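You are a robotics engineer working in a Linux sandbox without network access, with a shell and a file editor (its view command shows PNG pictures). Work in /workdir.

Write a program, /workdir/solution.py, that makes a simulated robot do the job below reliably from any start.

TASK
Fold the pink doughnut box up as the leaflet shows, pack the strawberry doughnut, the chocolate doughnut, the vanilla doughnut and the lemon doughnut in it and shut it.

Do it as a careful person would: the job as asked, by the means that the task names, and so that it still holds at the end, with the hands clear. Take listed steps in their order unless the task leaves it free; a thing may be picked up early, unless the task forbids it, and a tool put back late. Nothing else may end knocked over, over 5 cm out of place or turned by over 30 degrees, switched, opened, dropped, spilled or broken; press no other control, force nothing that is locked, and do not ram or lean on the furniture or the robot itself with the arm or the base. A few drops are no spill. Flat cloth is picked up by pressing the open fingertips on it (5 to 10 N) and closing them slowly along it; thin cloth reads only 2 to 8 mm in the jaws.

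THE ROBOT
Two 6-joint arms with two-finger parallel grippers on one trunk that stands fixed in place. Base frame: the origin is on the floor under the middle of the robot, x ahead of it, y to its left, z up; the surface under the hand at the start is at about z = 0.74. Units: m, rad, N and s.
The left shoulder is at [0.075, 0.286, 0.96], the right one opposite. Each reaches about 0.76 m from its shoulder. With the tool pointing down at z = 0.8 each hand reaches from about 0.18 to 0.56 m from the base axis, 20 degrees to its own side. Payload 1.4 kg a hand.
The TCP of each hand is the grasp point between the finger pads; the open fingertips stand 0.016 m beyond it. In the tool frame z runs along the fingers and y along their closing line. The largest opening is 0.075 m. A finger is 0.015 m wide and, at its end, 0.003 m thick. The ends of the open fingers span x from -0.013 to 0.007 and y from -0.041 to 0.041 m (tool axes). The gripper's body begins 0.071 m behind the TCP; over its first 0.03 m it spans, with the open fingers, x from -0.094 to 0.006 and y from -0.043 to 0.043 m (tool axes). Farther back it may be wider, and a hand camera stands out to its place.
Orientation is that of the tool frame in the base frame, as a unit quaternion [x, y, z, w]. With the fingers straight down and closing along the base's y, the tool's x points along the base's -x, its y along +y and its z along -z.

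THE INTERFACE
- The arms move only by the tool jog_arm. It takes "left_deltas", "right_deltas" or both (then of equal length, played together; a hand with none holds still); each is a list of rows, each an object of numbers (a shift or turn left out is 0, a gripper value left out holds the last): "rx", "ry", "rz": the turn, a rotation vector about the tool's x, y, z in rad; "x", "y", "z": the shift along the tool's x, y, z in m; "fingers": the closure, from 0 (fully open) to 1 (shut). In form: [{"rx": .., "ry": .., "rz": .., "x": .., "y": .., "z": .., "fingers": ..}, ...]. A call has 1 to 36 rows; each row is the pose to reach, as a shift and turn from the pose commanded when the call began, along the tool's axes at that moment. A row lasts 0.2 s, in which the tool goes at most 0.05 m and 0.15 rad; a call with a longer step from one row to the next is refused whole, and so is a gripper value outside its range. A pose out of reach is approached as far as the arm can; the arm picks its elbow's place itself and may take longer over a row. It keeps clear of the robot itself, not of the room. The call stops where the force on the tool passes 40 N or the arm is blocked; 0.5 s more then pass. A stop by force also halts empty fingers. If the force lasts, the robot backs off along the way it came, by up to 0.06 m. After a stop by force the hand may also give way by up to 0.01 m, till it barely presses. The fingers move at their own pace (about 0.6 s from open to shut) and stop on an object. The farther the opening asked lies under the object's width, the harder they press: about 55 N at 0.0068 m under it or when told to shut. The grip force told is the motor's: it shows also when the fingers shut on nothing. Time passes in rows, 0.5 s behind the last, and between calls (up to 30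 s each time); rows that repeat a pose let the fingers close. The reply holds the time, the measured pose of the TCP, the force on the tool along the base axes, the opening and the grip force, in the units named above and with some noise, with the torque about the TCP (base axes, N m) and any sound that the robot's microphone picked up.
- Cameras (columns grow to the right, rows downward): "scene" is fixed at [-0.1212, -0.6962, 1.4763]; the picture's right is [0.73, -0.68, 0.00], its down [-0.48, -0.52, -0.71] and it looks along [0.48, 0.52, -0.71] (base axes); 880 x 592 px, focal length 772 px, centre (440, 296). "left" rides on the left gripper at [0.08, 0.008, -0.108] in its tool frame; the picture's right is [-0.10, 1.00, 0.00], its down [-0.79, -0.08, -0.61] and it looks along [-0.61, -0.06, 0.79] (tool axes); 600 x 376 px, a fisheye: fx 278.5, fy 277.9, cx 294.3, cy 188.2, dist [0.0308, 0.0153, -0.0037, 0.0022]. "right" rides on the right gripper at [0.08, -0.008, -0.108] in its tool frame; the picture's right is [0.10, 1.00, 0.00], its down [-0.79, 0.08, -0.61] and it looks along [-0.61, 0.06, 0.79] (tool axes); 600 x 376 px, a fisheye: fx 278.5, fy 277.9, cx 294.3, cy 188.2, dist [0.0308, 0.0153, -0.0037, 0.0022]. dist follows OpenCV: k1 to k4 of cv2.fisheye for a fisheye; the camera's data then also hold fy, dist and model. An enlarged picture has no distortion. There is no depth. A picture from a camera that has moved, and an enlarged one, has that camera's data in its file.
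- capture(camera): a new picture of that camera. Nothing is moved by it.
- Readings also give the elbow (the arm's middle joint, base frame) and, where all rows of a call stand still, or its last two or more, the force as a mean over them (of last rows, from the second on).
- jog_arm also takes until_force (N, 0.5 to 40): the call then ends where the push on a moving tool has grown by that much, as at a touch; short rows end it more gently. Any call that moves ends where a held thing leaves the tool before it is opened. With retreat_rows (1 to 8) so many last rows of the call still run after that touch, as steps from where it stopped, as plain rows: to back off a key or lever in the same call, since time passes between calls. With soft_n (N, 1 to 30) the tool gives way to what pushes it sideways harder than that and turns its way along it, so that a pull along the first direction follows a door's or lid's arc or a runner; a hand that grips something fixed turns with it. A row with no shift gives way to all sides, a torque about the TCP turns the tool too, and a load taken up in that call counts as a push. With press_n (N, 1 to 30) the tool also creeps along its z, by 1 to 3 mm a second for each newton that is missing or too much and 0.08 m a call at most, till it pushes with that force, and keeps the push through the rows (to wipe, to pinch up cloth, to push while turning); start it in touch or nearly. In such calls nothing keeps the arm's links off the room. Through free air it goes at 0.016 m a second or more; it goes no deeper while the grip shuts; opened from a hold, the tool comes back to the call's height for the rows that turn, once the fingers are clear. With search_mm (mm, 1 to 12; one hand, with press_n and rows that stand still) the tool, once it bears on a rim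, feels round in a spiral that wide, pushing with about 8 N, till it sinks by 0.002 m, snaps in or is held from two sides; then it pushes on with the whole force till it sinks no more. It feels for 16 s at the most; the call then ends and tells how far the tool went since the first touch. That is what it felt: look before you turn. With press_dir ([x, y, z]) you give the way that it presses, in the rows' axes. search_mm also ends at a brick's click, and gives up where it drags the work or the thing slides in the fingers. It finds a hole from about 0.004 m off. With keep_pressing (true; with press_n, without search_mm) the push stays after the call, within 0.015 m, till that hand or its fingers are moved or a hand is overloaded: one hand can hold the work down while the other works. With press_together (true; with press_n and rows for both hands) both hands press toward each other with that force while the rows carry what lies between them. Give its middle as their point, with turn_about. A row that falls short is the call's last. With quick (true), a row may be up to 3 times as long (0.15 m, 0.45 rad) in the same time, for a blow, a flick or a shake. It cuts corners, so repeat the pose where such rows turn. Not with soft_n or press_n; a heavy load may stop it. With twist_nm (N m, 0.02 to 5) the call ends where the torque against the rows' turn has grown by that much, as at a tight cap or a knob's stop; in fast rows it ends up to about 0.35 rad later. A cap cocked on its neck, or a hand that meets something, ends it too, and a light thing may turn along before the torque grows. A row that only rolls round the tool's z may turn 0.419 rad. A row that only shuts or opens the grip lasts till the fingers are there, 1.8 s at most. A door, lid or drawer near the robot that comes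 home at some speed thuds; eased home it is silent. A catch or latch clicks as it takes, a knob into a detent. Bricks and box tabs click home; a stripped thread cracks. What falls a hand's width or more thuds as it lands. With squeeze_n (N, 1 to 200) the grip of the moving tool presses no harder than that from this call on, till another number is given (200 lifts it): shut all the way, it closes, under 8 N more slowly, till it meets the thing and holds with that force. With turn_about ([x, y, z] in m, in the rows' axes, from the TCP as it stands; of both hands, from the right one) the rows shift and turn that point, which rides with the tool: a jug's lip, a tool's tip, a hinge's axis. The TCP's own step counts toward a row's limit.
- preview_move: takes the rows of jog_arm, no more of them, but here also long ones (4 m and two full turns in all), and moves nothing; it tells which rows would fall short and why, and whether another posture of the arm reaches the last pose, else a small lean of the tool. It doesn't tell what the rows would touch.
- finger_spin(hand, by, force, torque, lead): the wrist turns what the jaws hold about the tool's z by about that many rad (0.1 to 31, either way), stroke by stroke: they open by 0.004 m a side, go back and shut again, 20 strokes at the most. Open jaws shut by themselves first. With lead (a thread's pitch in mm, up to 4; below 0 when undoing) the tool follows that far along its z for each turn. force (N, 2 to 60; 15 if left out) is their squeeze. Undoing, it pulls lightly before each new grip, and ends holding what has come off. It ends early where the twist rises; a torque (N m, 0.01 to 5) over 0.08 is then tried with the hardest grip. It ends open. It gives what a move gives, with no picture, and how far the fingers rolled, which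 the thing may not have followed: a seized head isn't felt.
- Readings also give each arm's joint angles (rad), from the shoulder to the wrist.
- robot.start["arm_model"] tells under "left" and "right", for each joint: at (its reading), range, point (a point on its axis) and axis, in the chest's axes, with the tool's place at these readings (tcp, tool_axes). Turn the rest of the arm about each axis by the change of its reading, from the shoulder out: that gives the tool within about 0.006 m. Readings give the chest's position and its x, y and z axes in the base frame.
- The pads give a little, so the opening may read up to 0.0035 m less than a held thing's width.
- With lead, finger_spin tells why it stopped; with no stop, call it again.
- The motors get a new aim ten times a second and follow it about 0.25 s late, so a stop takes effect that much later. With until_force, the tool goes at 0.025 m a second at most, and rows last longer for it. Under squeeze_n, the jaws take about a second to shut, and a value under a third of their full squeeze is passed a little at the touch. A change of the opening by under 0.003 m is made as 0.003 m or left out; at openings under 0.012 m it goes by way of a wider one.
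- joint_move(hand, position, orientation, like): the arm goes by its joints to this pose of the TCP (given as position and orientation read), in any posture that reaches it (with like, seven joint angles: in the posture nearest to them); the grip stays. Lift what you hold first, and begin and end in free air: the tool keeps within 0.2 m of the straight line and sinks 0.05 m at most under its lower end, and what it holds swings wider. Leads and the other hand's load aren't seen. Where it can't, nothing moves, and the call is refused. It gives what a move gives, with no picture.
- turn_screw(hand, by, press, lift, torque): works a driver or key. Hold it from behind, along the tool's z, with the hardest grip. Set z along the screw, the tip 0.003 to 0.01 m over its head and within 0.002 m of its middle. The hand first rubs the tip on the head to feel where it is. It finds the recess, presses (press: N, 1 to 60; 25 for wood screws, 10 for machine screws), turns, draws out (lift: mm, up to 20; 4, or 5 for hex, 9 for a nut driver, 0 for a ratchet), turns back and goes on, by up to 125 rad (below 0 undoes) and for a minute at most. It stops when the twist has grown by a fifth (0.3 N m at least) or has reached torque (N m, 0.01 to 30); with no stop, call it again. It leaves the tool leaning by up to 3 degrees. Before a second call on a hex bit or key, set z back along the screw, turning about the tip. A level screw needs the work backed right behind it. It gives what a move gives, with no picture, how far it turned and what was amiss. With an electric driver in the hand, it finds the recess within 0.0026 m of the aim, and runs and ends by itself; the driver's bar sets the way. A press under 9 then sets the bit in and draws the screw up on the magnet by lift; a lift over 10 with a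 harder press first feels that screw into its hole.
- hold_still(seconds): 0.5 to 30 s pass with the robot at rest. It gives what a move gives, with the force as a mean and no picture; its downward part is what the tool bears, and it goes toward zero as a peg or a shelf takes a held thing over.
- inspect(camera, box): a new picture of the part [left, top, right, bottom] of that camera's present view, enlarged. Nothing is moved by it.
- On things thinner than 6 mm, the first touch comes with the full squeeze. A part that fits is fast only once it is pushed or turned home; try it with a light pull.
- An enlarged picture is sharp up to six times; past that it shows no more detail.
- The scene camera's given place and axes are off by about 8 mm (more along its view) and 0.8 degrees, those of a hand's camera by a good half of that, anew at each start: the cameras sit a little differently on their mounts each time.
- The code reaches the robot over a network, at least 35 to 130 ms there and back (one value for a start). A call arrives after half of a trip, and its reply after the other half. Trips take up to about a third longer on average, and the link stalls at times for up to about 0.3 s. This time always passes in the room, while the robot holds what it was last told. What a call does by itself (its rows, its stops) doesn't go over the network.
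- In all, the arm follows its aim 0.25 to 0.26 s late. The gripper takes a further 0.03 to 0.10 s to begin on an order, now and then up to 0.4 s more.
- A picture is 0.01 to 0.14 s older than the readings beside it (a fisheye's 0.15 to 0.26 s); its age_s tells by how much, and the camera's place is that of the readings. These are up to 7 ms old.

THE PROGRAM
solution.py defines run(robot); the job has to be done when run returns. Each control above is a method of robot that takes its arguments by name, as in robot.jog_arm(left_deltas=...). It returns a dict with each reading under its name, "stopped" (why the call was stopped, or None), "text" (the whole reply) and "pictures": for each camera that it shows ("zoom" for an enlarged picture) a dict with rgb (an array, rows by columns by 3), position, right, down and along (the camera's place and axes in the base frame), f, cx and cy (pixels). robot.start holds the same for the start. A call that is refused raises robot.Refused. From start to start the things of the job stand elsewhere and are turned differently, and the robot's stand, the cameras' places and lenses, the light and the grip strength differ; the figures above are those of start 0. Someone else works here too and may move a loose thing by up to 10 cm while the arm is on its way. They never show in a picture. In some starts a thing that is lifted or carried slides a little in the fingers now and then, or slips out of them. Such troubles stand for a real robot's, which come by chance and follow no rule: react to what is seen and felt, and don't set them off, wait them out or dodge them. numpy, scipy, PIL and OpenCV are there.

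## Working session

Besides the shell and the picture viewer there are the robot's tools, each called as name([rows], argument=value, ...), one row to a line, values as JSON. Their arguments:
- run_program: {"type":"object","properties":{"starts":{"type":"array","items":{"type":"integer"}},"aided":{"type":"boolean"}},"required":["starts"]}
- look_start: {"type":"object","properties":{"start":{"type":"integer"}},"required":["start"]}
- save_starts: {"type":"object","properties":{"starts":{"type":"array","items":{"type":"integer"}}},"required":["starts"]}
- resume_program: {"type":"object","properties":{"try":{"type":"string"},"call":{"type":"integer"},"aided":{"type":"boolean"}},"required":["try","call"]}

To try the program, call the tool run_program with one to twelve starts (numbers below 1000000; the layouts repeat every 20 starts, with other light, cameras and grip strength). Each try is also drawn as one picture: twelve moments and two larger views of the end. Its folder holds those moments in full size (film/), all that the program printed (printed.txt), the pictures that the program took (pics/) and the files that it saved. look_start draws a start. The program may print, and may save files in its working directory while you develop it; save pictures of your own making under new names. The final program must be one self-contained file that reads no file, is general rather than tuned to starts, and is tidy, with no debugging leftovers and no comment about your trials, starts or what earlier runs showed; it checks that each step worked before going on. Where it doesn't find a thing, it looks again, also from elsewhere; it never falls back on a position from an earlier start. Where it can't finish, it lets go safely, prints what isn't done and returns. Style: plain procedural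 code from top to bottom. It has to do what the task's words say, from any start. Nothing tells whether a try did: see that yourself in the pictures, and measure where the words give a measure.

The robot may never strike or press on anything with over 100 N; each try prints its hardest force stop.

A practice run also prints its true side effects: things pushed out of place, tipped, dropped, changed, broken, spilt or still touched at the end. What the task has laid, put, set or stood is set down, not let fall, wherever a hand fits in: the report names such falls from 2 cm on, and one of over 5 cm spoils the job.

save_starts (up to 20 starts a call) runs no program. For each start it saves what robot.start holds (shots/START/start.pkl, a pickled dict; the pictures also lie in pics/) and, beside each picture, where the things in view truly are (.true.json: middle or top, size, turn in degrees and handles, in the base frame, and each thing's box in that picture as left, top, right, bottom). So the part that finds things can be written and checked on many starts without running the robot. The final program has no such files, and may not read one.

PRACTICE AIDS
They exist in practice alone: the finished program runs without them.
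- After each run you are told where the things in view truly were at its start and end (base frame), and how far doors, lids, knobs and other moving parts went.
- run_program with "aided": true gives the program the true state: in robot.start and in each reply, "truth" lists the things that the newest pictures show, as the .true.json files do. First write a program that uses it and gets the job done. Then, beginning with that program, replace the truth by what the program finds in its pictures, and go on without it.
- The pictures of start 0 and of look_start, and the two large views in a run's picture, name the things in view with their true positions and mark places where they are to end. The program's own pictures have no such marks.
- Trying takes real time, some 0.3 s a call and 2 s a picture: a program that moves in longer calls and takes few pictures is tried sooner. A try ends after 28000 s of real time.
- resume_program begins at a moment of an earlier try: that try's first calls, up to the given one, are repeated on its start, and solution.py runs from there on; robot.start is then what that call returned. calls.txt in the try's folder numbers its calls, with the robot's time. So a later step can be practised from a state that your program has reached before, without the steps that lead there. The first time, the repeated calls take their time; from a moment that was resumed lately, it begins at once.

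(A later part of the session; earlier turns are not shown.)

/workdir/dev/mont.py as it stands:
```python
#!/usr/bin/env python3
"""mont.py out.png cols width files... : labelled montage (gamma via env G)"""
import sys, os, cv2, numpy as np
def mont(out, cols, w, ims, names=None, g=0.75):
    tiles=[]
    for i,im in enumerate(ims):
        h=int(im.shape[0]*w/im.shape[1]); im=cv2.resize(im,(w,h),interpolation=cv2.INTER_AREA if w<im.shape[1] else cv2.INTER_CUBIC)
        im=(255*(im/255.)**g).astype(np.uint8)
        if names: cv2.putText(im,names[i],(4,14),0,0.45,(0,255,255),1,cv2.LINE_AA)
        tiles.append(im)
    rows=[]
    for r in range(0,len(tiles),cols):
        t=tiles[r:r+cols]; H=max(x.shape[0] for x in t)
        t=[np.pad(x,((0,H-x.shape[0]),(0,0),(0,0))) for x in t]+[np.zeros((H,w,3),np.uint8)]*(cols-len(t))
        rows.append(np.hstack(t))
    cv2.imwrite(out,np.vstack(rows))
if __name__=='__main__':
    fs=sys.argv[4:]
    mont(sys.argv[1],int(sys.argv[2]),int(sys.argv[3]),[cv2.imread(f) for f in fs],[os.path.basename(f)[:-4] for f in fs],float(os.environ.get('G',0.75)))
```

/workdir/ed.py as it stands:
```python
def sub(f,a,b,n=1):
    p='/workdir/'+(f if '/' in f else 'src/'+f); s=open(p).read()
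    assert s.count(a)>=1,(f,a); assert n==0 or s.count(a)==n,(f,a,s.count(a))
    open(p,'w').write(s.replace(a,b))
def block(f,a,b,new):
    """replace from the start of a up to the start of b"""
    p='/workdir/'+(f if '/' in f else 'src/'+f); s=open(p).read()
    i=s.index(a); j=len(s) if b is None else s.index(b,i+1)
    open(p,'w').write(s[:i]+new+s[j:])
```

```bash
cd /workdir && cut -c1-130 runs/069_start8/printed.txt | head -40; cat src/i_lid.py
```

```text
419 hover near 0.99  [ 358.  -233.2] -1.0 ([0.361, -0.229], -1.0)
426 shut w 41.9 13.5 [18.9 19.6 -1.6] [0.1, 5.4, 24.4] 0.5 [3.  1.2] -0
428 turned 36 w 41.8 13.3 [17.  19.  13.5] [0.9, 3.5, 19.7] 33.4 [3.  1.2] -0
432 held w 41.8 17.3 [17.  19.  13.9] [-1.3, 4.2, 17.9] 34.0 [3.  1.2] -0
437 hover near 0.97  [ 358.8 -236.4] -0.9 ([0.361, -0.233], -1.0)
444 shut w 43.0 23.0 [16.8 22.4 -0.9] [0.3, 8.4, 24.1] 16.6 [3.2 0.4] -0
446 turned 36 w 41.5 9.8 [14.4 20.6 14.1] [-1.3, 3.4, 18.5] 49.0 [3.2 0.4] -0
451 held w 41.5 10.3 [14.3 20.6 14.1] [-1.3, 3.2, 19.7] 49.2 [3.2 0.4] -0
456 hover near 0.93  [ 359.  -241.8] -0.9 ([0.362, -0.238], -1.0)
468 front near 0.94 front 0/1 [ 359.9 -244.7] -1.0 ([0.362, -0.238], -1.0)
[194   5] [0 1] [0 0] [ 1.  1. 25.] r 40 gap 17 [90, 90, 82, 84]
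[185   4] [3 0] [0 0] [-0.  1. 26.] r 31 gap 13 [90, 90, 82, 84]
[186   4] [ 7 -5] [-1 -1] [ 0.  1. 26.] r 32 gap 14 [90, 90, 82, 84]
[185   6] [ 9 -7] [-2 -1] [-0.  2. 29.] r 31 gap 13 [90, 90, 82, 84]
[176  20] [ 3 -2] [-4 -1] [ 2.  6. 40.] r 28 gap 8 [90, 90, 82, 84]
[171  28] [ 2 -2] [-4 -1] [ 7.  8. 42.] r 27 gap 6 [90, 90, 82, 84]
[165  35] [ 1 -3] [-4 -1] [12.  8. 41.] r 26 gap 3 [90, 90, 82, 84]
[163  39] [ 3 -7] [-4  0] [16.  8. 41.] r 26 gap 3 [90, 90, 82, 84]
[159  46] [ 5 -8] [-4  0] [22.  8. 41.] r 25 gap 4 [90, 90, 82, 84]
[150  55] [ 2 -5] [-5  0] [32.  8. 41.] r 25 gap 4 [90, 90, 82, 84]
[140  63] [ 0 -2] [-5  0] [42.  8. 39.] r 25 gap 3 [90, 90, 82, 84]
[133  70] [-1 -1] [-5  0] [48.  8. 39.] r 27 gap 3 [90, 90, 82, 84]
[122  81] [-5  7] [-4  0] [56.  8. 39.] r 34 gap 3 [90, 90, 82, 84]
[116  84] [-2  6] [-4  0] [60.  8. 39.] r 35 gap 2 [90, 90, 82, 84]
[107  85] [-3  5] [-4 -1] [65.  8. 39.] r 35 gap 2 [90, 90, 82, 84]
[99 87] [-2  5] [-3 -1] [70.  8. 39.] r 37 gap 2 [90, 90, 82, 84]
[88 88] [-5  6] [-3 -2] [76.  8. 40.] r 39 gap 1 [90, 90, 82, 84]
[81 88] [-3  6] [-2 -2] [80.  8. 40.] r 40 gap 1 [90, 90, 82, 84]
[77 83] [-2  5] [-2 -2] [85.  8. 41.] r 36 gap 1 [90, 90, 82, 84]
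[70 80] [-3  4] [-2 -3] [90.  8. 40.] r 34 gap 1 [90, 90, 82, 84]
[67 77] [-3  6] [-2 -3] [91. 10. 45.] r 35 gap 1 [91, 91, 82, 84]
[63 73] [-4  6] [-1 -3] [91. 12. 50.] r 36 gap 0 [91, 92, 82, 84]
[59 64] [-5  2] [-1 -4] [91. 14. 65.] r 36 gap 1 [92, 92, 82, 84]
[59 55] [-4  0] [ 0 -3] [91. 14. 79.] r 35 gap 1 [92, 92, 82, 84]
63 43 [60. 43.] [101.4  23.5] 1.2 [91, 13, 99] [2.1 6.7] -1.0 0
65 31 [58.1 35.1] [95.1 22.3] 2.0 [91, 14, 110] [2.1 6.7] -1.0 0
68 21 [60.5 15.8] [94.   7.7] 7.1 [90, 26, 118] [2.1 6.7] -1.0 0
75 15 [68.3  5.7] [93.6  0.7] 0.9 [90, 36, 122] [2.1 6.7] -1.0 0
514 up? front top inner near 0.94 front 91/90 inner 120/122 top 43/35 [ 360.9 -242.3] -0.8 ([0.362, -0.238], -1.0)
drawn [80.6  3.3] [99.2  3.5] 2.5 [90, 44, 122] [0.  8.5] -1.0 0


# ---------------------------------------------------------------- the back wall, the lid's wings and its flap

# The right fingertips' y and z in mm: under the flap and up with the lid, down behind it, and up with the back wall.
LID_SWEEP = np.array([(-382, 2), (-348, 2), (-347, 25), (-343, 55), (-330, 95), (-305, 140), (-265, 178), (-215, 195),
                      (-195, 145), (-180, 85), (-165, 30), (-156, 6), (-144, 4)], float)
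BACK_SWEEP = np.array([(-134, 4), (-130, 12), (-128, 22), (-123, 29), (-116, 33), (-107, 35), (-99, 35), (-94, 35)], float)
LID_LEAVE = np.array([(-94, 35), (-115, 32), (-160, 30), (-220, 50), (-285, 80)], float)
# Grips on a wing: the camera's side, the hand's slant, and the angle at which the inner finger meets the lid.
WING_GRIPS = ((1, 15, 125), (1, 20, 135), (1, 30, 148), (1, 42, 156), (-1, 0, 125), (-1, 12, 146), (-1, 20, 153),
              (-1, 28, 156))


def behind_box(S, y, z):
    """The shut right hand behind the box (in mm); far back it leans toward the near side as well, to spare its reach.
    Close to the box it turns its broad side up, as a ramp that keeps the lid's edge away from the wrist."""
    aside, lean = np.interp(y, (-300, -200), (0.75, 0.15)), np.interp(z, (40, 150), (47, 30))
    roll = np.interp(y, (-300, -200), (0, 0.75))
    T = tool_pose((0, y / 1000, z / 1000), leaning(lean, (-aside, -1)), (-1, aside, 0))
    return box_frame(S) @ swing(tip_of(T), T[:3, 2], -roll) @ T


def grip_front(S):
    """Take the front wall, over which the left hand stands astride, as upright as that arm's reach allows."""
    B = box_frame(S)
    grips = [B @ tool_pose((-0.012, 0.093, 0.006 + lean / 8000), leaning(lean, (-1, 0)), (-1, 0, 0)) for lean in (0, 8, 16, 24)]
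    T = next((T for T in grips if readings_for(S, "left", T)[0][2] > JOINT_LOW[2] + 0.35), grips[-1])
    for _ in range(3):
        poses = between(true_tool(S, "left"), shifted(T, 0.008 * UP), 8)
        follow(S, "left", poses, 0.026)
        settle(S, "left", poses[-1], 0.002, 2)
        if (follow(S, "left", between(poses[-1], T, 4) + [T] * 3, (0.026,) * 4 + (0.018, 0.012, 0.005),
                   pushes=-np.outer((0, 0, 0, 0, 1, 2, 3), UP)) and 0.006 < S["width"]["left"] < 0.014):
            S["held"] = (B, T)
            box_may_have_moved(S, 0.004)
            print('grip', S['width']['left'], S['reply']['left_gripper_force'], tip(S, 'left')); angles(S)  #dev
            return True
        withdraw(S, "left", 0.026, 0.02)
    return False


def tip_box(S, degrees, down):
    """With the left hand on the front wall, tip the box's rear up by these angles; below zero it is pressed down."""
    B, T = S["held"]
    poses = [swing(apply(B, (0, 0.098, 0)), B[:3, 0], -np.radians(d)) @ T for d in degrees]
    return follow(S, "left", poses, pushes=[-down * UP] * len(poses), rest=2)


def shift_box(S, goal):
    """Slide the box, held by its front wall, to this place and turn."""
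    motion, before = on_table(*goal) @ inverse(box_frame(S)), true_tool(S, "left")
    S["held"] = [motion @ F for F in S["held"]]
    poses = sliding(before, S["held"][1])
    follow(S, "left", poses, pushes=[-UP] * len(poses), rest=4)
    tip_box(S, (-1, -2), 10)
    note_box_moved(S, true_tool(S, "left") @ inverse(before))


def about_lid_crease(S, radius, directions):
    """Points (y, z) of the box at this distance from the lid's crease, in directions that rise from the back."""
    crease = apply(panel_frames(crease_angles(S))["back"], PANELS["lid"]["point"])[1:]
    return crease + radius * np.c_[-np.cos(np.radians(directions)), np.sin(np.radians(directions))]


def lid_direction(S):
    return degrees_of(S, "back") + degrees_of(S, "lid")


def raise_back(S):
    """Get the right hand under the lid and the back wall, tipping the box if that lies flat, and push the wall up."""
    way, tilts = LID_SWEEP, np.array([0, 0, 2, 4, 6, 8]) * (degrees_of(S, "back") < 12)
    if lid_direction(S) > 25:
        under = lid_direction(S) - 12
        way = 1000 * np.r_[about_lid_crease(S, 0.225, [under]),
                           about_lid_crease(S, 0.16, np.linspace(under, max(under, 70), 4))]
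        way = np.r_[way, LID_SWEEP[-4:]]
    if not travel(S, "right", behind_box(S, way[0, 0], max(way[0, 1], 35)), 0.0, height=lid_top(S) + 0.04):
        return False
    box_may_have_moved(S, 0.003)
    fit_box(S, "right", take(S, "right"), 8)
    compare(S, 'behind')  #dev
    tip_box(S, tilts, 12)
    angles(S, 'tipped', ('front', 'back', 'lid', 'flap'))  #dev
    glide(S, "right", behind_box(S, *way[0]), rest=0)
    follow(S, "right", [behind_box(S, *station) for station in halved(way)], rest=0)
    angles(S, 'under', ('front', 'back', 'lid', 'flap')); print(tip(S, 'right'))  #dev
    lead(S, "right", [behind_box(S, *station) for station in BACK_SWEEP[:3]], 0.0, most=6)
    tip_box(S, np.r_[tilts[-2:0:-1], -3], 20)
    angles(S, 'level', ('front', 'back', 'lid', 'flap')); print(tip(S, 'right'))  #dev
    lead(S, "right", [behind_box(S, *station) for station in BACK_SWEEP[[3, 4, 5, 6, 7, 7]]], 0.0, most=11)
    wait(S, CREASE_TIME)
    angles(S, 'up', ('front', 'back', 'lid', 'flap')); print(tip(S, 'right'), S['push']['right']); snap(S, (0, -0.15, 0.03), 0.22)  #dev
    follow(S, "right", [behind_box(S, *station) for station in halved(LID_LEAVE)])
    tip_box(S, [-2], 10)
    angles(S, 'rest', ('front', 'back', 'lid', 'flap'))  #dev
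    expect_crease(S, "back", 42, 8)
    expect_crease(S, "lid", 32, 8)
    return True


def lid_top(S):
    """How high over the table the fingertips pass clear of the lid and its flap."""
    F = panel_frames(crease_angles(S))
    return max(apply(F[name], (0, y, 0))[2] for name, y in (("lid", -0.327), ("flap", -0.366))) + 0.025


def view_lid(S, *panels):
    """Look at the raised lid from above the box."""
    for name, doubt in (("back", 8), ("lid", 8), ("flap", 4)):
        expect_crease(S, name, degrees_of(S, name), doubt)
    for x, y in ((-0.05, -0.08), (-0.08, -0.12), (-0.02, -0.06)):
        T = box_frame(S) @ tool_pose((x + 0.09 * ("near wing" in panels), y, lid_top(S)), -UP, (-1, 0, 0))
        travel(S, "right", T, 0.04, height=lid_top(S))
        box_may_have_moved(S, 0.003)
        seen = look(S, "right", "lid", *panels)
        compare(S, 'lid back ' + ' '.join(panels))  #dev
        if seen:
            return True
    return False


def supposing(S, place=None, lean=0.0):
    """The estimate with the box at another place, or the lid leaning more; where that lies flat, the back wall gives."""
    other = {**S, "x": S["x"].copy()}
    if place is not None:
        other["x"][BOX_AT:BOX_AT + 3] = place
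    lid = degrees_of(S, "lid") + lean
    other["x"][CREASE_AT + CREASES.index("lid")] = np.radians(max(lid, 0.0))
    other["x"][CREASE_AT + CREASES.index("back")] += np.radians(min(lid, 0.0))
    return other


def lid_grip(S, name, side, slant, degrees):
    """Jaws on the faces of a wing or of the flap, from above; side is as for an ear, slant leans the hand's top."""
    F, a = crease_frame(S, name, degrees), np.radians(slant)
    if name == "flap":
        return F @ tool_pose((0.013, 0.01, 0), (-np.cos(a), np.sin(a), 0), (0, -1, 0), (-0.003, 0, TIP))
    up = 1 if name == "near wing" else -1
    return F @ tool_pose((0.03, up * 0.058, 0), (-np.sin(a), -up * np.cos(a), 0), (side, 0, 0), (-0.003, 0, TIP))


def roll_poses(S, name, side, slant, lean, turns):
    """The grips along a roll, in whose first part the lid's lean changes by so much."""
    shares = np.minimum(1.5 * (turns - turns[0]) / (turns[-1] - turns[0]), 1)
    return [lid_grip(supposing(S, lean=share * lean), name, side, slant, d) for share, d in zip(shares, turns)]


def plan_roll(S, name):
    """The way to turn a wing or the flap farthest: the box's place, the grip, the lid's lean and the angles."""
    now, (x, y, yaw), plans = degrees_of(S, name), S["x"][BOX_AT:BOX_AT + 3], []
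    places = [(x, y, yaw), (0.345, y, 0.0), (0.345, y, -0.17), (0.33, y, -0.3)]
    if name != "far wing":
        places += [(0.37, y, 0.17), (0.37, y, -0.17)]
    grips, leans = WING_GRIPS, (0, 15, -15, -30)
    if name == "flap":
        grips, leans = ((1, 15, 142), (1, 22, 128)), (-degrees_of(S, "lid") - 9,)
    for (moves, place), (side, slant, most), lean in product(enumerate(places), grips, leans):
        there = supposing(S, place)
        left = box_frame(there) @ inverse(box_frame(S)) @ true_tool(S, "left")

        def fit(T):
            return at_ease(S, "right", T) and arms_apart(left, T)

        starts = [d for d in now + np.arange(0, 31, 6) if fit(lid_grip(there, name, side, slant, d))]
        if starts and starts[0] + 20 < most:
            turns = np.linspace(starts[0], most, 16)
            fits = [fit(T) for T in roll_poses(there, name, side, slant, lean, turns)]
            count = (fits + [False]).index(False)
            last = turns[count - 1]
            worth = last if name == "flap" or last > 148 else 0.8 * min(last, 108) + 0.2 * last
            worth -= 0.3 * (starts[0] - now) + 4 * bool(moves) + 10 * abs(place[2]) + 2 * bool(lean)
            plans.append((worth, place, (name, side, slant, lean, turns), count))
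    return max(plans, key=lambda plan: plan[0])[1:] if plans else None


def roll_lid_part(S, name):
    """Take a wing or the flap by its faces, turn it far inward, let its crease set, and let go."""
    plan = plan_roll(S, name)
    if plan is None:
        return False
    place, roll, count = plan
    side, slant, _, turns = roll[1:]
    print(name, np.round(place, 3).tolist(), roll[1:4], turns[0], turns[count - 1])  #dev
    if np.abs(place - S["x"][BOX_AT:BOX_AT + 3]).max() > 0.002:
        shift_box(S, place)
        view_lid(S)
    now = degrees_of(S, name)
    width = 0.04 + 0.0004 * (turns[0] - now)

    def open_grip(depth):
        T = lid_grip(S, name, side, slant, turns[0])
        middle = tip_of(lid_grip(S, name, side, slant, (now + turns[0]) / 2))
        return shifted(T, middle - tip_of(T) + depth * T[:3, 2])

    if not travel(S, "right", open_grip(-0.055), width, height=lid_top(S)):
        return False
    box_may_have_moved(S, 0.002)
    fit_box(S, "right", take(S, "right"), 8)
    compare(S, name + ' lid')  #dev
    poses = roll_poses(S, *roll)[:count]
    if (glide(S, "right", open_grip(-0.035), rest=0) and glide(S, "right", open_grip(0), rest=1)
            and follow(S, "right", between(open_grip(0), poses[0], 4), np.linspace(width, PINCH, 5)[1:], rest=2)
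            and S["width"]["right"] > 0.0012):
        trace(S, 'gripped', name)  #dev
        rest = kept(turns[count - 1] - 4)
        if follow(S, "right", poses):
            wait(S, CREASE_TIME)
            S["rolled"] = turns[count - 1]
            trace(S, 'rolled', name); take(S, 'right')  #dev
            follow(S, "right", poses[min(np.searchsorted(turns, rest), count - 1):][::-1], rest=0)
        expect_crease(S, name, max(now, rest), 8)
    T = true_tool(S, "right")
    follow(S, "right", [T] * 2 + [T @ frame(p=(0, 0, -d)) for d in (0.01, 0.025, 0.045, 0.06)], (0.015, 0.036), rest=0)
    return True


def fold_back(S):
    return grip_front(S) and stand_back(S)


def stand_back(S):
    """Push the back wall up till it is seen to stay well up."""
    for _ in range(3):
        if raise_back(S) and view_lid(S, "back") and degrees_of(S, "back") > 30:
            return True
    return False


def fold_lid_parts(S):
    """Fold both wings square to the lid and the flap nearly so, while the left hand holds the front wall."""
    for name, degrees in (("far wing", 84), ("near wing", 84), ("flap", 70)):
        S["rolled"] = 0
        for attempt in range(6):
            if view_lid(S, name) and degrees_of(S, name) >= (min(degrees, 72) if S["rolled"] >= 148 else degrees):
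                break
            if attempt == 5 or not roll_lid_part(S, name):
                return False
    return True


def ready_for_packing(S):
    """Set the box square, bring its back wall up again, and let go of it."""
    shift_box(S, (0.355, S["x"][BOX_AT + 1], 0.0))
    view_lid(S)
    if degrees_of(S, "back") < 34 and not stand_back(S):
        return False
    withdraw(S, "left", np.array([0.012, 0.02, 0.024, 0.024, 0.024]), 0.08)
    return True
```

```bash
cd /workdir && cat > a.py <<'EOF'
from ed import *
block('h_front.py', 'SWEEP = ', '# And on down', '''SWEEP = np.array([(206, 4, 0, 40), (182, 4, 0, 40), (176, 13, 0, 40), (169, 30, 0, 40), (160, 46, 0, 40),
                  (148, 59, 0, 40), (133, 67, 10, 40), (117, 72, 22, 40), (101, 76, 35, 40), (85, 76, 47, 40),
                  (74, 72, 55, 40), (66, 65, 56, 40), (62, 55, 53, 32)], float)
''')
EOF
python3 a.py && dev/res.sh 069_start8 4; cat src/j_pack.py src/k_shut.py src/d_sweets.py
```

```text
call 341


# ---------------------------------------------------------------- packing the doughnuts

GENTLE_SQUEEZE, CARRY_HEIGHT = 3.3, 0.07
PLACES = np.array([(0.039, -0.043, 0), (-0.039, -0.043, 0), (0.039, 0.031, 0), (-0.039, 0.031, 0)])


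def doughnut_grip(middle, bearing, lean):
    """Jaws on either side of a doughnut; the hand's top leans toward its camera, which stands at this bearing."""
    way = np.array([np.cos(np.radians(bearing)), np.sin(np.radians(bearing)), 0.0])
    height = TABLE + DOUGHNUT_MIDDLE - 0.001 + 0.008 * np.sin(np.radians(lean))
    return tool_pose(np.r_[middle, height], leaning(lean, way), way, (-0.005, 0, 0.008))


def hand_outline(width):
    """Points on the outer edges of the fingers and on the underside of the camera, in the tool frame."""
    depths = np.arange(0, 0.088, 0.004)
    thickness = np.interp(depths, (0, 0.028, 0.064, 0.087), (0.002, 0.007, 0.022, 0.028))
    fingers = [(x, side * (width / 2 + share * t), TIP - depth) for depth, t in zip(depths, thickness)
               for x, share in ((0.005, 1.0), (-0.01 - 0.97 * depth, 0.4)) for side in (-1, 1)]
    return np.array(fingers + list(product(np.arange(0.066, 0.1, 0.008), np.arange(-0.024, 0.025, 0.008), (-0.095,))))


def gap_around(S, T, width, others):
    """How far a hand at this frame keeps from the box's walls and lid and from these doughnuts."""
    points = apply(T, hand_outline(width))
    gaps = [np.max([np.linalg.norm(points[:, :2] - middle, axis=1) - DOUGHNUT_RADIUS,
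                    points[:, 2] - TABLE - 0.027], axis=0).min() for middle in others]
    for name, F in panel_frames(crease_angles(S)).items():
        if name != "floor":
            flat = apply(inverse(box_frame(S) @ F), points)
            normals, limits = sides_of(PANELS[name]["outline"])
            beyond = np.maximum((flat[:, :2] @ normals.T - limits).max(axis=1), 0)
            gaps.append(np.hypot(beyond, flat[:, 2] - CARD / 2).min() - CARD / 2)
    return min(gaps)


def best_bearing(S, hand, middle, lean, width, others):
    """The bearing at which this hand has most room at a doughnut: its worth, and the bearing."""
    home = np.degrees(np.arctan2(*(ARM_BASE[hand][:2] - middle)[::-1]))
    best = (-np.inf, 0.0)
    for off in range(-90, 91, 15):
        T = doughnut_grip(middle, home + off, lean)
        if at_ease(S, hand, T) and at_ease(S, hand, raised(T, CARRY_HEIGHT)):
            failures = sum(np.all(np.abs(untwist(inverse(F) @ T)) < np.repeat((0.02, 0.15), 3)) for F in S["missed"])
            best = max(best, (min(gap_around(S, T, width, others), 0.012) - 2e-5 * abs(off) - 0.008 * failures, home + off))
    return best


def plan_carry(S, middle, place, others):
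    """How to bring a doughnut to a place: the plan's worth, the hand, its lean, and its bearings at both ends."""
    plans = []
    for hand, lean in product(HANDS, (0, 10, 20, 26, 32)):
        (a, taking), (b, setting) = (best_bearing(S, hand, point, lean, width, others)
                                     for point, width in ((middle, 0.07), (apply(box_frame(S), place)[:2], 0.062)))
        plans.append((min(a, b) + 0.1 * (a + b) - 1e-4 * lean - 0.008 * (hand != S["packer"]), hand, lean, taking, setting))
    return max(plans)


def holds_doughnut(S, hand):
    return 0.038 < S["width"][hand] < 0.062


def take_doughnut(S, hand, middle, bearing, lean):
    """Look at a doughnut from close by, and close the jaws on it gently; tells whether they hold it."""
    for _ in range(3):
        if not travel(S, hand, raised(doughnut_grip(middle, bearing, lean), 0.06), OPEN, CARRY_HEIGHT):
            return False
        seen = see_doughnuts(S, hand, take(S, hand))
        before, middle = middle, min(seen, key=lambda point: np.linalg.norm(point - middle), default=None)
        if middle is None or np.linalg.norm(middle - before) > 0.03:
            return False
        if np.linalg.norm(middle - before) < 0.012:
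            break
    T = doughnut_grip(middle, bearing, lean)
    glide(S, hand, raised(T, 0.034), 0.07)
    settle(S, hand, raised(T, 0.034), 0.002, 2)
    if not (glide(S, hand, T, speed=0.05) and play(S, {hand: [S["aim"][hand]] * 9}, {hand: 0.0}, squeeze_n=GENTLE_SQUEEZE)):
        return False
    sweets(S, 'gripped', hand, middle)  #dev
    return holds_doughnut(S, hand)


def set_doughnut(S, hand, place, bearing, lean):
    """Carry the held doughnut to a place of the box and lower it to the floor; tells whether it was held so far."""
    def grip():
        return doughnut_grip(apply(box_frame(S), place)[:2], bearing, lean)

    T = true_tool(S, hand)
    if not (follow(S, hand, between(T, raised(T, CARRY_HEIGHT), 4), rest=0) and holds_doughnut(S, hand)
            and glide(S, hand, raised(grip(), CARRY_HEIGHT), speed=0.15) and holds_doughnut(S, hand)):
        return False
    box_may_have_moved(S, 0.003)
    if not look(S, hand):
        return False
    compare(S, 'over box')  #dev
    done = glide(S, hand, raised(grip(), CARRY_HEIGHT), rest=0) and glide(S, hand, shifted(grip(), -0.001 * UP), speed=0.05)
    sweets(S, 'down', hand, grip()[:2, 3])  #dev
    return done and holds_doughnut(S, hand)


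def carry_doughnut(S, middle, place, hand, lean, taking, setting):
    """Bring a doughnut to its place, or else put it back; tells whether it was set down there."""
    done = False
    if take_doughnut(S, hand, middle, taking, lean):
        S["carrying"], home = True, true_tool(S, hand)
        done = set_doughnut(S, hand, place, setting, lean)
        if not done and holds_doughnut(S, hand):
            S["missed"].append(doughnut_grip(apply(box_frame(S), place)[:2], setting, lean))
            travel(S, hand, home, height=CARRY_HEIGHT)
        S["carrying"] = False
    else:
        S["missed"].append(doughnut_grip(middle, taking, lean))
    width = min(max(S["width"][hand], 0.05) + 0.011, OPEN)
    play(S, {hand: [S["aim"][hand]] * 4}, {hand: width})
    T = true_tool(S, hand)
    follow(S, hand, between(T, raised(T, CARRY_HEIGHT), 5), width, squeeze_n=200)
    sweets(S, 'left', hand, T[:2, 3])  #dev
    return done


def pack_with(S, hand):
    """Make this the hand that works over the tray and the box, the other one keeping aside."""
    if hand != S["packer"]:
        park(S, S["packer"], lid_top(S))
        S["packer"] = hand
        look_down(S, hand, apply(box_frame(S), (0, 0.06, 0)), lid_top(S))


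def doughnuts_near(S, point):
    """The doughnuts that show from above a point of the table."""
    for hand in sorted(HANDS, key=lambda hand: hand != S["packer"]):
        if view_pose(S, hand, point) is not None:
            pack_with(S, hand)
            picture = look_down(S, hand, point, 0.1)
            if picture:
                return see_doughnuts(S, hand, picture), picture
    return [], None


def in_box(S, middle):
    return np.abs(apply(inverse(box_frame(S)), np.r_[middle, TABLE])[:2]).max() < 0.085


def survey(S):
    """The doughnuts in the box and those outside it; where some are missing, it looks farther afield."""
    inside = []
    for _ in range(2):
        before = box_frame(S)[:3, 3]
        picture = doughnuts_near(S, apply(box_frame(S), (0, 0.02, 0)))[1]
        box_may_have_moved(S, 0.003)
        if picture and look(S, S["packer"], picture=picture):
            inside = [middle for middle in see_doughnuts(S, S["packer"], picture) if in_box(S, middle)]
            if np.linalg.norm(box_frame(S)[:3, 3] - before) < 0.03:
                break
    tray, outside = S["tray"].mean(axis=0), []
    gap = (tray + apply(box_frame(S), (0, 0.1, 0))[:2]) / 2
    for point in (tray, gap, tray + (0, 0.12), tray + (0.08, 0), tray - (0.1, 0), gap + (0.08, -0.08), gap - (0.1, 0.08)):
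        if len(inside) + len(outside) >= len(PLACES):
            break
        outside += [middle for middle in doughnuts_near(S, point)[0] if np.linalg.norm(middle - point) < 0.16
                    and not in_box(S, middle) and all(np.linalg.norm(middle - other) > 0.035 for other in outside)]
    print('survey', np.round(1000 * np.array(inside)).tolist(), np.round(1000 * np.array(outside)).tolist())  #dev
    return inside, outside[:len(PLACES) - len(inside)]


def pack_doughnuts(S):
    """Set the doughnuts in their places, the back row first; one that slipped is taken up and set down anew."""
    S["packer"], S["missed"], filled = "right", [], []
    pack_with(S, "left")
    for _ in range(14):
        inside, outside = survey(S)
        spots = apply(box_frame(S), PLACES)[:, :2]
        filled = [k for k in filled if any(np.linalg.norm(middle - spots[k]) < 0.02 for middle in inside)]
        if len(filled) == len(PLACES):
            return park(S, S["packer"], 0.1)
        strays = [middle for middle in inside if all(np.linalg.norm(middle - spots[k]) >= 0.02 for k in filled)]
        plans = []
        for middle in strays or outside:
            others = [other for other in inside + outside if other is not middle]
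            free = [k for k, spot in enumerate(spots) if all(np.linalg.norm(other - spot) > 0.058 for other in others)]
            plans += [(plan_carry(S, middle, PLACES[k], others), k, middle) for k in free[:1]]
        if plans:
            (worth, hand, *grip), k, middle = max(plans, key=lambda plan: plan[0])
            print('plan', k, middle * 1000, '%.4f' % worth, hand, np.round(grip))  #dev
            if worth > -0.02:
                pack_with(S, hand)
                filled += [k] * carry_doughnut(S, middle, PLACES[k], hand, *grip)
    return False


# ---------------------------------------------------------------- shutting the lid

# The angles of the back wall and of the lid while a fingertip brings the lid down, and on till its flap nearly lands.
LID_CLOSING = np.array([(48, 28), (65, 36), (82, 43), (91, 50), (92, 56), (91, 61)], float)
LID_HOVER = np.array([(90, 65), (89, 69), (88, 73), (87, 76), (87, 76)], float)
# The left fingertips' y and z in mm on their way from the table up to the flap.
TO_FLAP = np.array([(104, 0), (112, 8), (122, 30), (122, 52), (117, 62)], float)


def on_lid(S, back, lid, out=0.055):
    """The shut right fingertips on the lid's outer face, so far from its crease."""
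    F = panel_frames({"back": np.radians(back), "lid": np.radians(lid)})["lid"]
    point = apply(F, PANELS["lid"]["point"] + (0, -out, -CARD))
    return box_frame(S) @ tool_pose(point, leaning(np.interp(back + lid, (100, 165), (45, 22)), (-0.15, -1)), (-1, 0.15, 0))


def at_front(S, y, z):
    """The shut left hand before the front wall (in mm)."""
    return box_frame(S) @ tool_pose((0, y / 1000, z / 1000), leaning(np.interp(z, (30, 55), (38, 27)), (0, 1)), (-1, 0, 0))


def on_flap(S, direction, flap):
    """The shut left fingertips on the flap's outer face, with the lid in this direction."""
    F = panel_frames(dict(zip(("back", "lid", "flap"), np.radians((86, direction - 86, flap)))))["flap"]
    return at_front(S, *1000 * apply(F, PANELS["flap"]["point"] + (0, -0.028, -CARD))[1:])


def press_lid(S, back, lid, *forces):
    """Press on the lid with these forces; tells how high the fingertips then are."""
    follow(S, "right", [on_lid(S, back, lid)] * len(forces), pushes=[-force * UP for force in forces])
    return tip_of(true_tool(S, "right"))[2] - TABLE


def lower_lid(S):
    """With the left hand as a stop for the box, push the back wall up and the lid most of the way down."""
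    if not (travel(S, "left", at_front(S, 116, 75), 0.0) and view_lid(S, "back")):
        return False
    box_may_have_moved(S, 0.003)
    first = on_lid(S, degrees_of(S, "back") - 12, degrees_of(S, "lid") - 5)
    return (look(S, "left") and hold_down(S, "left", at_front(S, *TO_FLAP[0]), 0.0, 15)
            and travel(S, "right", shifted(first, -0.09 * box_frame(S)[:3, 1]), 0.0, height=lid_top(S))
            and glide(S, "right", first, rest=0)
            and lead(S, "right", [on_lid(S, *station) for station in halved(LID_CLOSING)], 0.0, most=6)
            and follow(S, "left", [at_front(S, *station) for station in TO_FLAP], rest=2))


def see_lid(S, back, lid):
    """Measure the held lid, which stands at about these angles, from before the box."""
    for name, degrees, doubt in (("back", back, 1.5), ("lid", lid, 4), ("flap", degrees_of(S, "flap"), 3)):
        expect_crease(S, name, degrees, doubt)
    box_may_have_moved(S, 0.004)
    seen = look(S, "left", "lid")
    compare(S, 'lid flap back')  #dev
    return seen and lid_direction(S) > 135


def tuck_flap(S, inward):
    """Bend the flap inward to this angle above the front wall, and lower it into the box; tells if it went in."""
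    if not (see_lid(S, 85, 67) and lead(S, "right", [on_lid(S, *station) for station in LID_HOVER], 0.0, most=7)
            and see_lid(S, 85.5, 77)):
        return False
    start = min(lid_direction(S), 166)
    poses = [on_flap(S, start, flap) for flap in np.r_[np.linspace(70, inward, 6), inward]]
    glide(S, "left", on_flap(S, start, 45), rest=0)
    glide(S, "left", on_flap(S, start, 60))
    lead(S, "left", poses, 0.0, most=4.5)
    angles(S, 'tucked', SHUT); print(tip(S, 'right'), S['push']['right'], tip(S, 'left'), S['push']['left']); take(S, 'left')  #dev
    steps = np.r_[np.linspace(0, 1, 7), 1, 1, 1]
    ways = {"left": [on_flap(S, start + share * (169 - start), inward - 5 * share) for share in steps],
            "right": [on_lid(S, 87, 76 + 10 * share) for share in steps]}
    pushes = {"left": [S["push"]["left"]] * len(steps), "right": S["push"]["right"] - np.outer(np.arange(len(steps)), UP)}
    play(S, {hand: aims_for(S, hand, ways[hand], pushes[hand]) for hand in HANDS})
    angles(S, 'lowered', SHUT); print(tip(S, 'right'), tip(S, 'left')); take(S, 'left')  #dev
    press_lid(S, 88, 86, 9)
    follow(S, "left", [at_front(S, *station) for station in ((88, 59), (98, 61), (115, 62))], rest=2)
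    sank = press_lid(S, 89, 90, 9, 11, 11) < 0.0555
    angles(S, 'in %s' % sank, SHUT); print(tip(S, 'right'), tip(S, 'left')); take(S, 'left')  #dev
    if not sank:
        lead(S, "right", [on_lid(S, *station) for station in np.r_[LID_HOVER[::-1], LID_CLOSING[-1:]]], 0.0, most=3)
    return sank


def lid_is_shut(S):
    """Take the hands off the box, and look whether its lid stays down."""
    withdraw(S, "right", distance=0.09)
    wait(S, 3)
    for y, z in ((150, 110), (170, 150)):
        travel(S, "left", at_front(S, y, z), height=0.07)
        box_may_have_moved(S, 0.006)
        guesses, picture = [], take(S, "left")
        for back, lid in ((88, 90), (86, 80), (80, 65), (65, 58), (52, 52), (45, 35)):
            expect_crease(S, "back", back, 3 if back > 80 else 8)
            expect_crease(S, "lid", lid, 8)
            guesses.append((S["x"].copy(), S["P"].copy()))
        seen = share_found(best_fit(S, "left", picture, guesses)) > 0.55
        compare(S, 'shut? lid flap back')  #dev
        if seen:
            return lid_direction(S) > 174
    return False


def shut_lid(S):
    """Shut the lid with its wings and flap inside the box."""
    for _ in range(3):
        if lower_lid(S) and any(tuck_flap(S, inward) for inward in (108, 116, 124)):
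            press_lid(S, 92, 90, 13, 16, 16)
            wait(S, CREASE_TIME)
            angles(S, 'down', SHUT); print(tip(S, 'right')); take(S, 'left'); snap(S, (0, 0, 0.05), 0.15)  #dev
        if lid_is_shut(S):
            return True
    return False


# ---------------------------------------------------------------- seeing the tray and the doughnuts

GRID_STEP = 0.002
GRID = np.stack(np.meshgrid(np.arange(0.06, 0.72, GRID_STEP), np.arange(-0.56, 0.56, GRID_STEP), indexing="ij"), axis=-1)
TRAY_HALF, DOUGHNUT_RADIUS, DOUGHNUT_MIDDLE = 0.09, 0.026, 0.0145


def top_view(S, camera, picture, height):
    """The picture laid on a level grid this high over the table: its colours, and where they can be trusted."""
    V = camera_model(S, camera, picture)(S["x"])
    points = np.dstack([GRID, np.full(GRID.shape[:2], TABLE + height)])
    pixels = project(picture, apply(inverse(V), points))
    rgb = cv2.GaussianBlur(picture["rgb"].astype(np.float32), (0, 0), 0.7)
    dark = np.uint8(rgb.max(axis=2) < 0.5 * np.percentile(rgb.max(axis=2), 70)) & (np.ptp(rgb, axis=2) < 25)
    labels = cv2.connectedComponents(dark)[1]
    robot = (labels > 0) & (np.bincount(labels.ravel())[labels] > 1500)
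    clear = cv2.erode(np.float32(~robot), np.ones((5, 5)), borderValue=0)
    steep = np.linalg.norm(points[..., :2] - V[:2, 3], axis=2) < 1.6 * (V[2, 3] - TABLE)
    return np.dstack([sample(rgb[..., k], pixels) for k in range(3)]), (sample(clear, pixels) > 0.99) & steep


def warmth(rgb):
    """How far a colour lies from grey toward orange."""
    return (rgb[..., 0] - rgb[..., 2]) / (rgb[..., 0] + 20)


def offsets(reach):
    """The grid's x and y within this reach of a middle cell."""
    steps = GRID_STEP * np.arange(-int(reach / GRID_STEP), int(reach / GRID_STEP) + 1)
    return np.meshgrid(steps, steps, indexing="ij")


def mean_over(image, clear, shape):
    """For each cell the image's mean over the clear part of a shape laid there, and the share that is clear."""
    total, share = (cv2.filter2D(np.float32(layer), -1, np.float32(shape / shape.sum()), borderType=cv2.BORDER_CONSTANT)
                    for layer in (image * clear, clear))
    return total / np.maximum(share, 0.01), share


def see_tray(S, camera, picture):
    """The corners of the grey tray, or None."""
    rgb, clear = top_view(S, camera, picture, 0.006)
    x, y = offsets(1.7 * TRAY_HALF)
    best = (0.2, None)
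    for yaw in np.radians(np.arange(-45, 45, 5)):
        out = np.maximum(np.abs(x * np.cos(yaw) + y * np.sin(yaw)), np.abs(y * np.cos(yaw) - x * np.sin(yaw))) - TRAY_HALF
        (rim, a), (table, b) = (mean_over(warmth(rgb), clear, np.abs(out - band) < 0.006) for band in (-0.007, 0.007))
        score = (table - rim) * (np.minimum(a, b) > 0.55)
        if score.max() > best[0]:
            corners = TRAY_HALF * np.array([(1, 1, 0), (1, -1, 0), (-1, -1, 0), (-1, 1, 0)])
            best = score.max(), apply(on_table(*GRID.reshape(-1, 2)[score.argmax()], yaw), corners)[:, :2]
    return best[1]


def see_doughnuts(S, camera, picture):
    """The middles of the orange rings that have a dark hole, the plainest first."""
    rgb, clear = top_view(S, camera, picture, DOUGHNUT_MIDDLE)
    orange, bright = warmth(rgb), cv2.GaussianBlur(rgb[..., 0], (0, 0), 0.8)
    wood = S["wood"].setdefault(camera, np.median(orange[clear & (orange > 0.33)]))
    radius = np.hypot(*offsets(0.04))
    ring, around = (radius > 0.012) & (radius < 0.026), (radius > 0.028) & (radius < 0.038)
    (dough, a), (ground, b) = (mean_over(np.clip(orange - wood, -0.12, 0.14), clear, shape) for shape in (ring, around))
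    darkest = cv2.erode(np.where(clear, bright, 255), np.uint8(np.hypot(*offsets(0.008)) < 0.009))
    hole = 1 - darkest / (mean_over(bright, clear, ring)[0] + 1)
    score = (dough - ground) * (dough > 0.01) * (hole > 0.2) * (a > 0.65) * (b > 0.5)
    middles = []
    S["dbg2"] = (rgb, clear, dough, score.copy(), hole)  #dev
    while score.max() > 0.04:
        cell = np.unravel_index(score.argmax(), score.shape)
        distance = np.linalg.norm(GRID - GRID[cell], axis=2)
        weight = np.maximum(score - 0.85 * score[cell], 0) * (distance < 0.015)
        middles.append(np.tensordot(weight, GRID, 2) / weight.sum())
        score[distance < 0.04] = 0
    return middles
```

resume_program(try="069_start8", call=341, aided=true)

```text
start 8: the program ran to its end; ended at 972 s after 153 calls; force stops 0; side effects: doughnut box front is still touched; doughnut box inner is still touched; picture: runs/070_start8/film.png
truly, at the start (base frame, m): pink doughnut box middle [0.226, -0.209, 0.741], turned 170.0 degrees; strawberry doughnut middle [0.271, 0.148, 0.755], turned 176.0 degrees; pink doughnut box inside top [0.225, -0.211, 0.743], turned 170.0 degrees; chocolate doughnut middle [0.264, 0.063, 0.755], turned -114.0 degrees; vanilla doughnut middle [0.357, 0.142, 0.754], turned -44.0 degrees; lemon doughnut middle [0.35, 0.057, 0.755], turned 26.0 degrees; doughnut tray middle [0.311, 0.103, 0.745], turned -94.0 degrees; pink doughnut box left front ear middle [0.36, -0.108, 0.741], turned to -0.0 degrees (shut 90.0, open 0.0); pink doughnut box front wall middle [0.246, -0.09, 0.741], turned to -0.0 degrees (shut 90.0, open 0.0); pink doughnut box left side middle [0.34, -0.229, 0.741], turned to 0.0 degrees (shut 90.0, open 0.0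); pink doughnut box wall top middle [0.251, -0.063, 0.741], turned to 0.0 degrees (shut 90.0, open 0.0); pink doughnut box inner wall middle [0.255, -0.037, 0.741], turned to 0.0 degrees (shut 90.0, open 0.0); pink doughnut box right front ear middle [0.132, -0.069, 0.741], turned to -0.0 degrees (shut 90.0, open 0.0); pink doughnut box left back ear middle [0.319, -0.347, 0.741], turned to 0.0 degrees (shut 90.0, open 0.0); pink doughnut box back wall middle [0.206, -0.328, 0.741], turned to 0.0 degrees (shut 90.0, open 0.0); doughnut box leaflet middle [0.58, -0.177, 0.873], turned -89.0 degrees
truly, at the end (base frame, m): pink doughnut box middle [0.365, -0.129, 0.741], turned 168.0 degrees; strawberry doughnut middle [0.271, 0.148, 0.755], turned 176.0 degrees; pink doughnut box inside top [0.365, -0.13, 0.743], turned 168.0 degrees; chocolate doughnut middle [0.264, 0.063, 0.755], turned -114.0 degrees; vanilla doughnut middle [0.357, 0.142, 0.754], turned -44.0 degrees; lemon doughnut middle [0.35, 0.057, 0.755], turned 26.0 degrees; pink doughnut box front wall middle [0.385, -0.034, 0.766], turned to 90.5 degrees (shut 90.0, open 0.0); pink doughnut box inner wall middle [0.384, -0.041, 0.767], turned to 101.9 degrees (shut 90.0, open 0.0); pink doughnut box wall top middle [0.384, -0.038, 0.79], turned to 78.6 degrees (shut 90.0, open 0.0); pink doughnut box right front ear middle [0.323, -0.025, 0.766], turned to 89.9 degrees (shut 90.0, open 0.0); pink doughnut box left front ear middle [0.446, -0.05, 0.766], turned to 89.9 degrees (shut 90.0, open 0.0); pink doughnut box right side middle [0.275, -0.11, 0.766], turned to 88.8 degrees (shut 90.0, open 0.0); pink doughnut box lid flap middle [0.332, -0.287, 0.975], turned to -1.4 degrees (shut 90.0, open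 0.0); pink doughnut box left side middle [0.455, -0.148, 0.766], turned to 88.8 degrees (shut 90.0, open 0.0); doughnut tray middle [0.311, 0.103, 0.745], turned -94.0 degrees; pink doughnut box left lid wing middle [0.425, -0.271, 0.872], turned to 88.7 degrees (shut 90.0, open 0.0)
truly, parts that move: pink doughnut box left front ear turns from 90 (shut) to 0 (open) degrees: -0 at the start, -0 to 97.1 on the way, 89.9 at the end; pink doughnut box front wall turns from 90 (shut) to 0 (open) degrees: -0 at the start, -0.2 to 90.7 on the way, 90.5 at the end; pink doughnut box left side turns from 90 (shut) to 0 (open) degrees: 0 at the start, 0 to 88.9 on the way, 88.8 at the end; pink doughnut box wall top turns from 90 (shut) to 0 (open) degrees: 0 at the start, -0.3 to 81.6 on the way, 78.6 at the end; pink doughnut box inner wall turns from 90 (shut) to 0 (open) degrees: 0 at the start, 0 to 123.2 on the way, 101.9 at the end; pink doughnut box right front ear turns from 90 (shut) to 0 (open) degrees: -0 at the start, -0 to 91.6 on the way, 89.9 at the end; pink doughnut box left back ear turns from 90 (shut) to 0 (open) degrees: 0 at the start, 0 to 90 on the way, 90 at the end; pink doughnut box back wall turns from 90 (shut) to 0 (open) degrees: 0 at the start, -0.2 to 90.5 on the way, 90.5 at the end
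7. ] [2.5, 3.2, 0.8] 89.6 [2.1 4.9] -0
799 rolled w 2.0 59.8 [-24.8  59.6  11.8] [-4.0, -0.3, 1.1] 151.7 [2.1 4.9] -0
810 lid back near wing near near wing 0.95 79/85 0/0  [ 362.9 -133.1] -11.8 ([0.365, -0.128], -12.0)
816 lid back near wing near near wing 0.89 80/101 0/0 lid 36/36 [ 362.9 -133.3] -11.8 ([0.365, -0.128], -12.0)
821 lid back near wing near near wing 1.00 79/79 0/0  [ 363.  -133.1] -11.8 ([0.365, -0.128], -12.0)
near wing [0.363, -0.133, -0.206] (-1, 20, 0) 89.76 153.0
832 near wing lid near near wing 1.00 79/79 0/0 near wing 91/90 [ 362.7 -133.2] -11.8 ([0.365, -0.128], -12.0)
838 gripped w 2.0 59.8 [ 0.2 59.6 27.2] [0.2, 0.3, 0.5] 89.4 [2.3 5.2] -0
847 rolled w 2.0 59.7 [-24.6  60.   12.1] [-4.8, 0.1, -1.3] 151.7 [2.3 5.2] -0
858 lid back near wing near near wing 0.95 79/85 0/0  [ 363.  -133.2] -11.7 ([0.365, -0.129], -12.0)
864 lid back near wing near near wing 0.89 82/101 0/0 lid 37/37 [ 362.6 -133.1] -11.8 ([0.365, -0.129], -12.0)
870 lid back near wing near near wing 1.00 79/79 0/0  [ 362.8 -133.2] -11.7 ([0.365, -0.129], -12.0)
near wing [0.363, -0.133, -0.203] (-1, 20, 0) 89.76 153.0
881 near wing lid near near wing 1.00 79/79 0/0 near wing 91/90 [ 362.6 -133.3] -11.6 ([0.365, -0.129], -12.0)
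886 gripped w 2.0 59.7 [-0.1 60.5 27.8] [-0.6, 0.7, 1.4] 89.4 [2.4 4.3] -0
895 rolled w 2.0 60.1 [-24.8  60.7  12.8] [-3.1, 0.8, -2.2] 151.6 [2.4 4.3] -0
906 lid back near wing near near wing 0.95 79/84 0/0  [ 362.5 -132.9] -11.6 ([0.365, -0.129], -12.0)
912 lid back near wing near near wing 0.88 79/99 0/0 lid 37/38 [ 362.9 -133.3] -11.7 ([0.365, -0.129], -12.0)
918 lid back near wing near near wing 1.00 79/79 0/0  [ 362.6 -133.1] -11.6 ([0.365, -0.129], -12.0)
near wing [0.363, -0.133, -0.203] (-1, 20, 0) 89.76 153.0
929 near wing lid near near wing 1.00 79/79 0/0 near wing 91/90 [ 362.5 -133.3] -11.7 ([0.365, -0.129], -12.0)
934 gripped w 2.0 60.1 [ 0.  59.5 27. ] [-0.8, 0.1, 1.5] 89.5 [2.5 4.3] -0
944 rolled w 2.0 60.1 [-24.5  60.1  12.2] [-4.2, 0.9, -1.1] 151.6 [2.5 4.3] -0
955 lid back near wing near near wing 0.96 80/85 0/0  [ 362.6 -133.3] -11.7 ([0.365, -0.129], -12.0)
960 lid back near wing near near wing 0.88 78/101 0/0 lid 37/37 [ 362.4 -133.5] -11.7 ([0.365, -0.129], -12.0)
966 lid back near wing near near wing 1.00 78/78 0/0  [ 362.7 -133.3] -11.6 ([0.365, -0.129], -12.0)
966 STEP 5 False [88.8, 88.8, '?', '?', 89.9, 89.9, 90.5, 78.6, 101.9, '?', '?', '?', 88.7, -1.4] [2.3 4.3] 0
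ALERTS []
4:ok@372/631s/cpu1 5:FAILED@494/972s/cpu90
```

```bash
cd /workdir; cut -c1-150 runs/070_start8/printed.txt | head -42; ls runs/070_start8/pics | grep right.png | tail -32 | tr '\n' ' '
```

```text
grip 0.0086 42.4 [-14.   92.9   4.2]
586  [89.8, 80.7, 99.9] [1.4 5.7] 0
592 behind near 0.96 top 78/81 [ 346.3 -131.3] 0.2 ([0.349, -0.126], 0.0)
594 tipped [89.6, '?', -1.1, 0.0] [2.7 6.3] 7
602 under [89.6, 5.6, 69.9, '?'] [3.7 7.3] 7
[   1.9 -147.6    5.8]
608 level [90.5, 39.5, 48.6, '?'] [3.7 6.3] 0
[   0.6 -131.6   18.3]
619 up [90.5, 90.5, 31.2, '?'] [3.7 7.3] 0
[  1.9 -97.4  34.8] [-1.3  3.9  1.4]
624 rest [90.5, '?', 35.8, '?'] [3.7 7.3] 0
629 lid back back near 0.97 56/59 79/82 top 78/81 [ 348.2 -129.7] 0.3 ([0.35, -0.124], 0.0)
629 STEP 4 True [88.9, 88.9, '?', '?', 89.9, 89.9, 90.5, 80.6, 99.9, '?', '?', 0.3, '?', 1.2] [1.8 5.7] 0
633 lid back far wing near 0.98 61/64 10/10 top 77/81 [ 348.2 -129.2] 0.3 ([0.35, -0.124], 0.0)
far wing [0.348, -0.129, 0.005] (-1, 0, 0) 0.08707241652487026 116.67247149443499
637 far wing lid near 0.98 61/64 10/10 top 77/81 far wing 0/1 [ 348.3 -129.1] 0.6 ([0.35, -0.124], 0.0)
642 gripped w 2.0 59.8 [ 27.  -57.3  -0.8] [4.7, -1.6, 1.8] 0.3 [1.7 5.1] -1
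654 rolled w 2.0 60.0 [-13.  -58.   23.6] [1.5, 2.0, -0.4] 115.4 [1.7 4.1] -1
663 lid back far wing near 0.98 62/64 8/8 top 77/81 [ 348.2 -130.4] 0.5 ([0.35, -0.125], 0.0)
far wing [0.33, -0.13, -0.3] (-1, 20, 15) 67.9528767012324 153.0
673 lid back  near 1.00 63/64 top 77/80 [ 329.6 -130.5] -17.2 ([0.331, -0.126], -17.0)
678 far wing lid near 1.00 63/64 top 77/80 far wing 67/67 [ 330.2 -129.9] -17.3 ([0.331, -0.126], -17.0)
683 gripped w 2.0 60.1 [ 10.2 -58.4  26.8] [0.3, 0.3, 0.3] 67.8 [0.8 3.9] 0
CLEARANCE -1 [62, 3]
693 rolled w 2.0 59.7 [-26.1 -50.9  50.9] [2.1, 1.8, 0.2] 151.2 [0.8 3.9] 0
CLEARANCE 0 [62, 3]
703 lid back far wing near 0.98 62/65 8/8 top 77/80 [ 330.6 -132.2] -16.3 ([0.332, -0.127], -16.0)
705 lid back near wing near near wing 0.98 84/84 0/0 top 77/80 [ 330.1 -132.1] -16.3 ([0.332, -0.127], -16.0)
710 lid back near wing near near wing 0.98 71/73 0/0 top 76/80 lid 37/38 [ 330.3 -132.4] -16.2 ([0.332, -0.127], -16.0)
716 lid back near wing near near wing 0.99 79/79 0/0 top 76/80 [ 330.3 -132.4] -16.3 ([0.332, -0.127], -17.0)
near wing [0.37, -0.132, -0.17] (-1, 20, 0) 30.024620093762938 153.0
728 lid back  near 0.98 68/71  [ 364.2 -130.5] -11.8 ([0.366, -0.126], -12.0)
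734 near wing lid near 0.98 68/71 near wing 0/0 [ 365.1 -131.3] -12.2 ([0.366, -0.126], -12.0)
739 gripped w 2.0 59.6 [22.7 59.7 13.1] [-3.4, -1.3, -2.1] 29.8 [1.9 4.3] 0
752 rolled w 2.0 59.9 [-24.2  59.9  11.3] [-3.9, -0.5, -1.7] 151.9 [-0.1  3.3] 0
762 lid back near wing near near wing 0.95 80/85 0/0  [ 363.5 -132.4] -12.0 ([0.365, -0.128], -12.0)
768 lid back near wing near near wing 0.90 82/100 0/0 lid 36/36 [ 363.  -132.7] -12.0 ([0.365, -0.128], -12.0)
773 lid back near wing near near wing 1.00 78/78 0/0  [ 363.  -132.7] -11.9 ([0.365, -0.128], -12.0)
near wing [0.363, -0.133, -0.207] (-1, 20, 0) 89.76 153.0
784 near wing lid near near wing 1.00 78/78 0/0 near wing 90/89 [ 362.9 -132.9] -11.9 ([0.365, -0.128], -12.0)
789 gripped w 2.0 59.9 [ 0.4 58.7 27. ] [2.5, 3.2, 0.8] 89.6 [2.1 4.9] -0
799 rolled w 2.0 59.8 [-24.8  59.6  11.8] [-4.0, -0.3, 1.1] 151.7 [2.1 4.9] -0
441_right.png 447_right.png 452_right.png 454_right.png 456_right.png 458_right.png 462_right.png 464_right.png 471_right.png 475_right.png 477_right.png 479_right.png 481_right.png 488_right.png 492_right.png 494_right.png 496_right.png 499_right.png 505_right.png 509_right.png 511_right.png 513_right.png 516_right.png 522_right.png 526_right.png 528_right.png 530_right.png 533_right.png 539_right.png 543_right.png 545_right.png 547_right.png 
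```

```bash
cd /workdir && P=runs/070_start8/pics; python3 dev/mont.py m.png 3 500 $P/452_right.png $P/454_right.png $P/456_right.png $P/458_right.png $P/464_right.png $P/471_right.png $P/475_right.png $P/477_right.png $P/479_right.png
```

```text
(no output)
```

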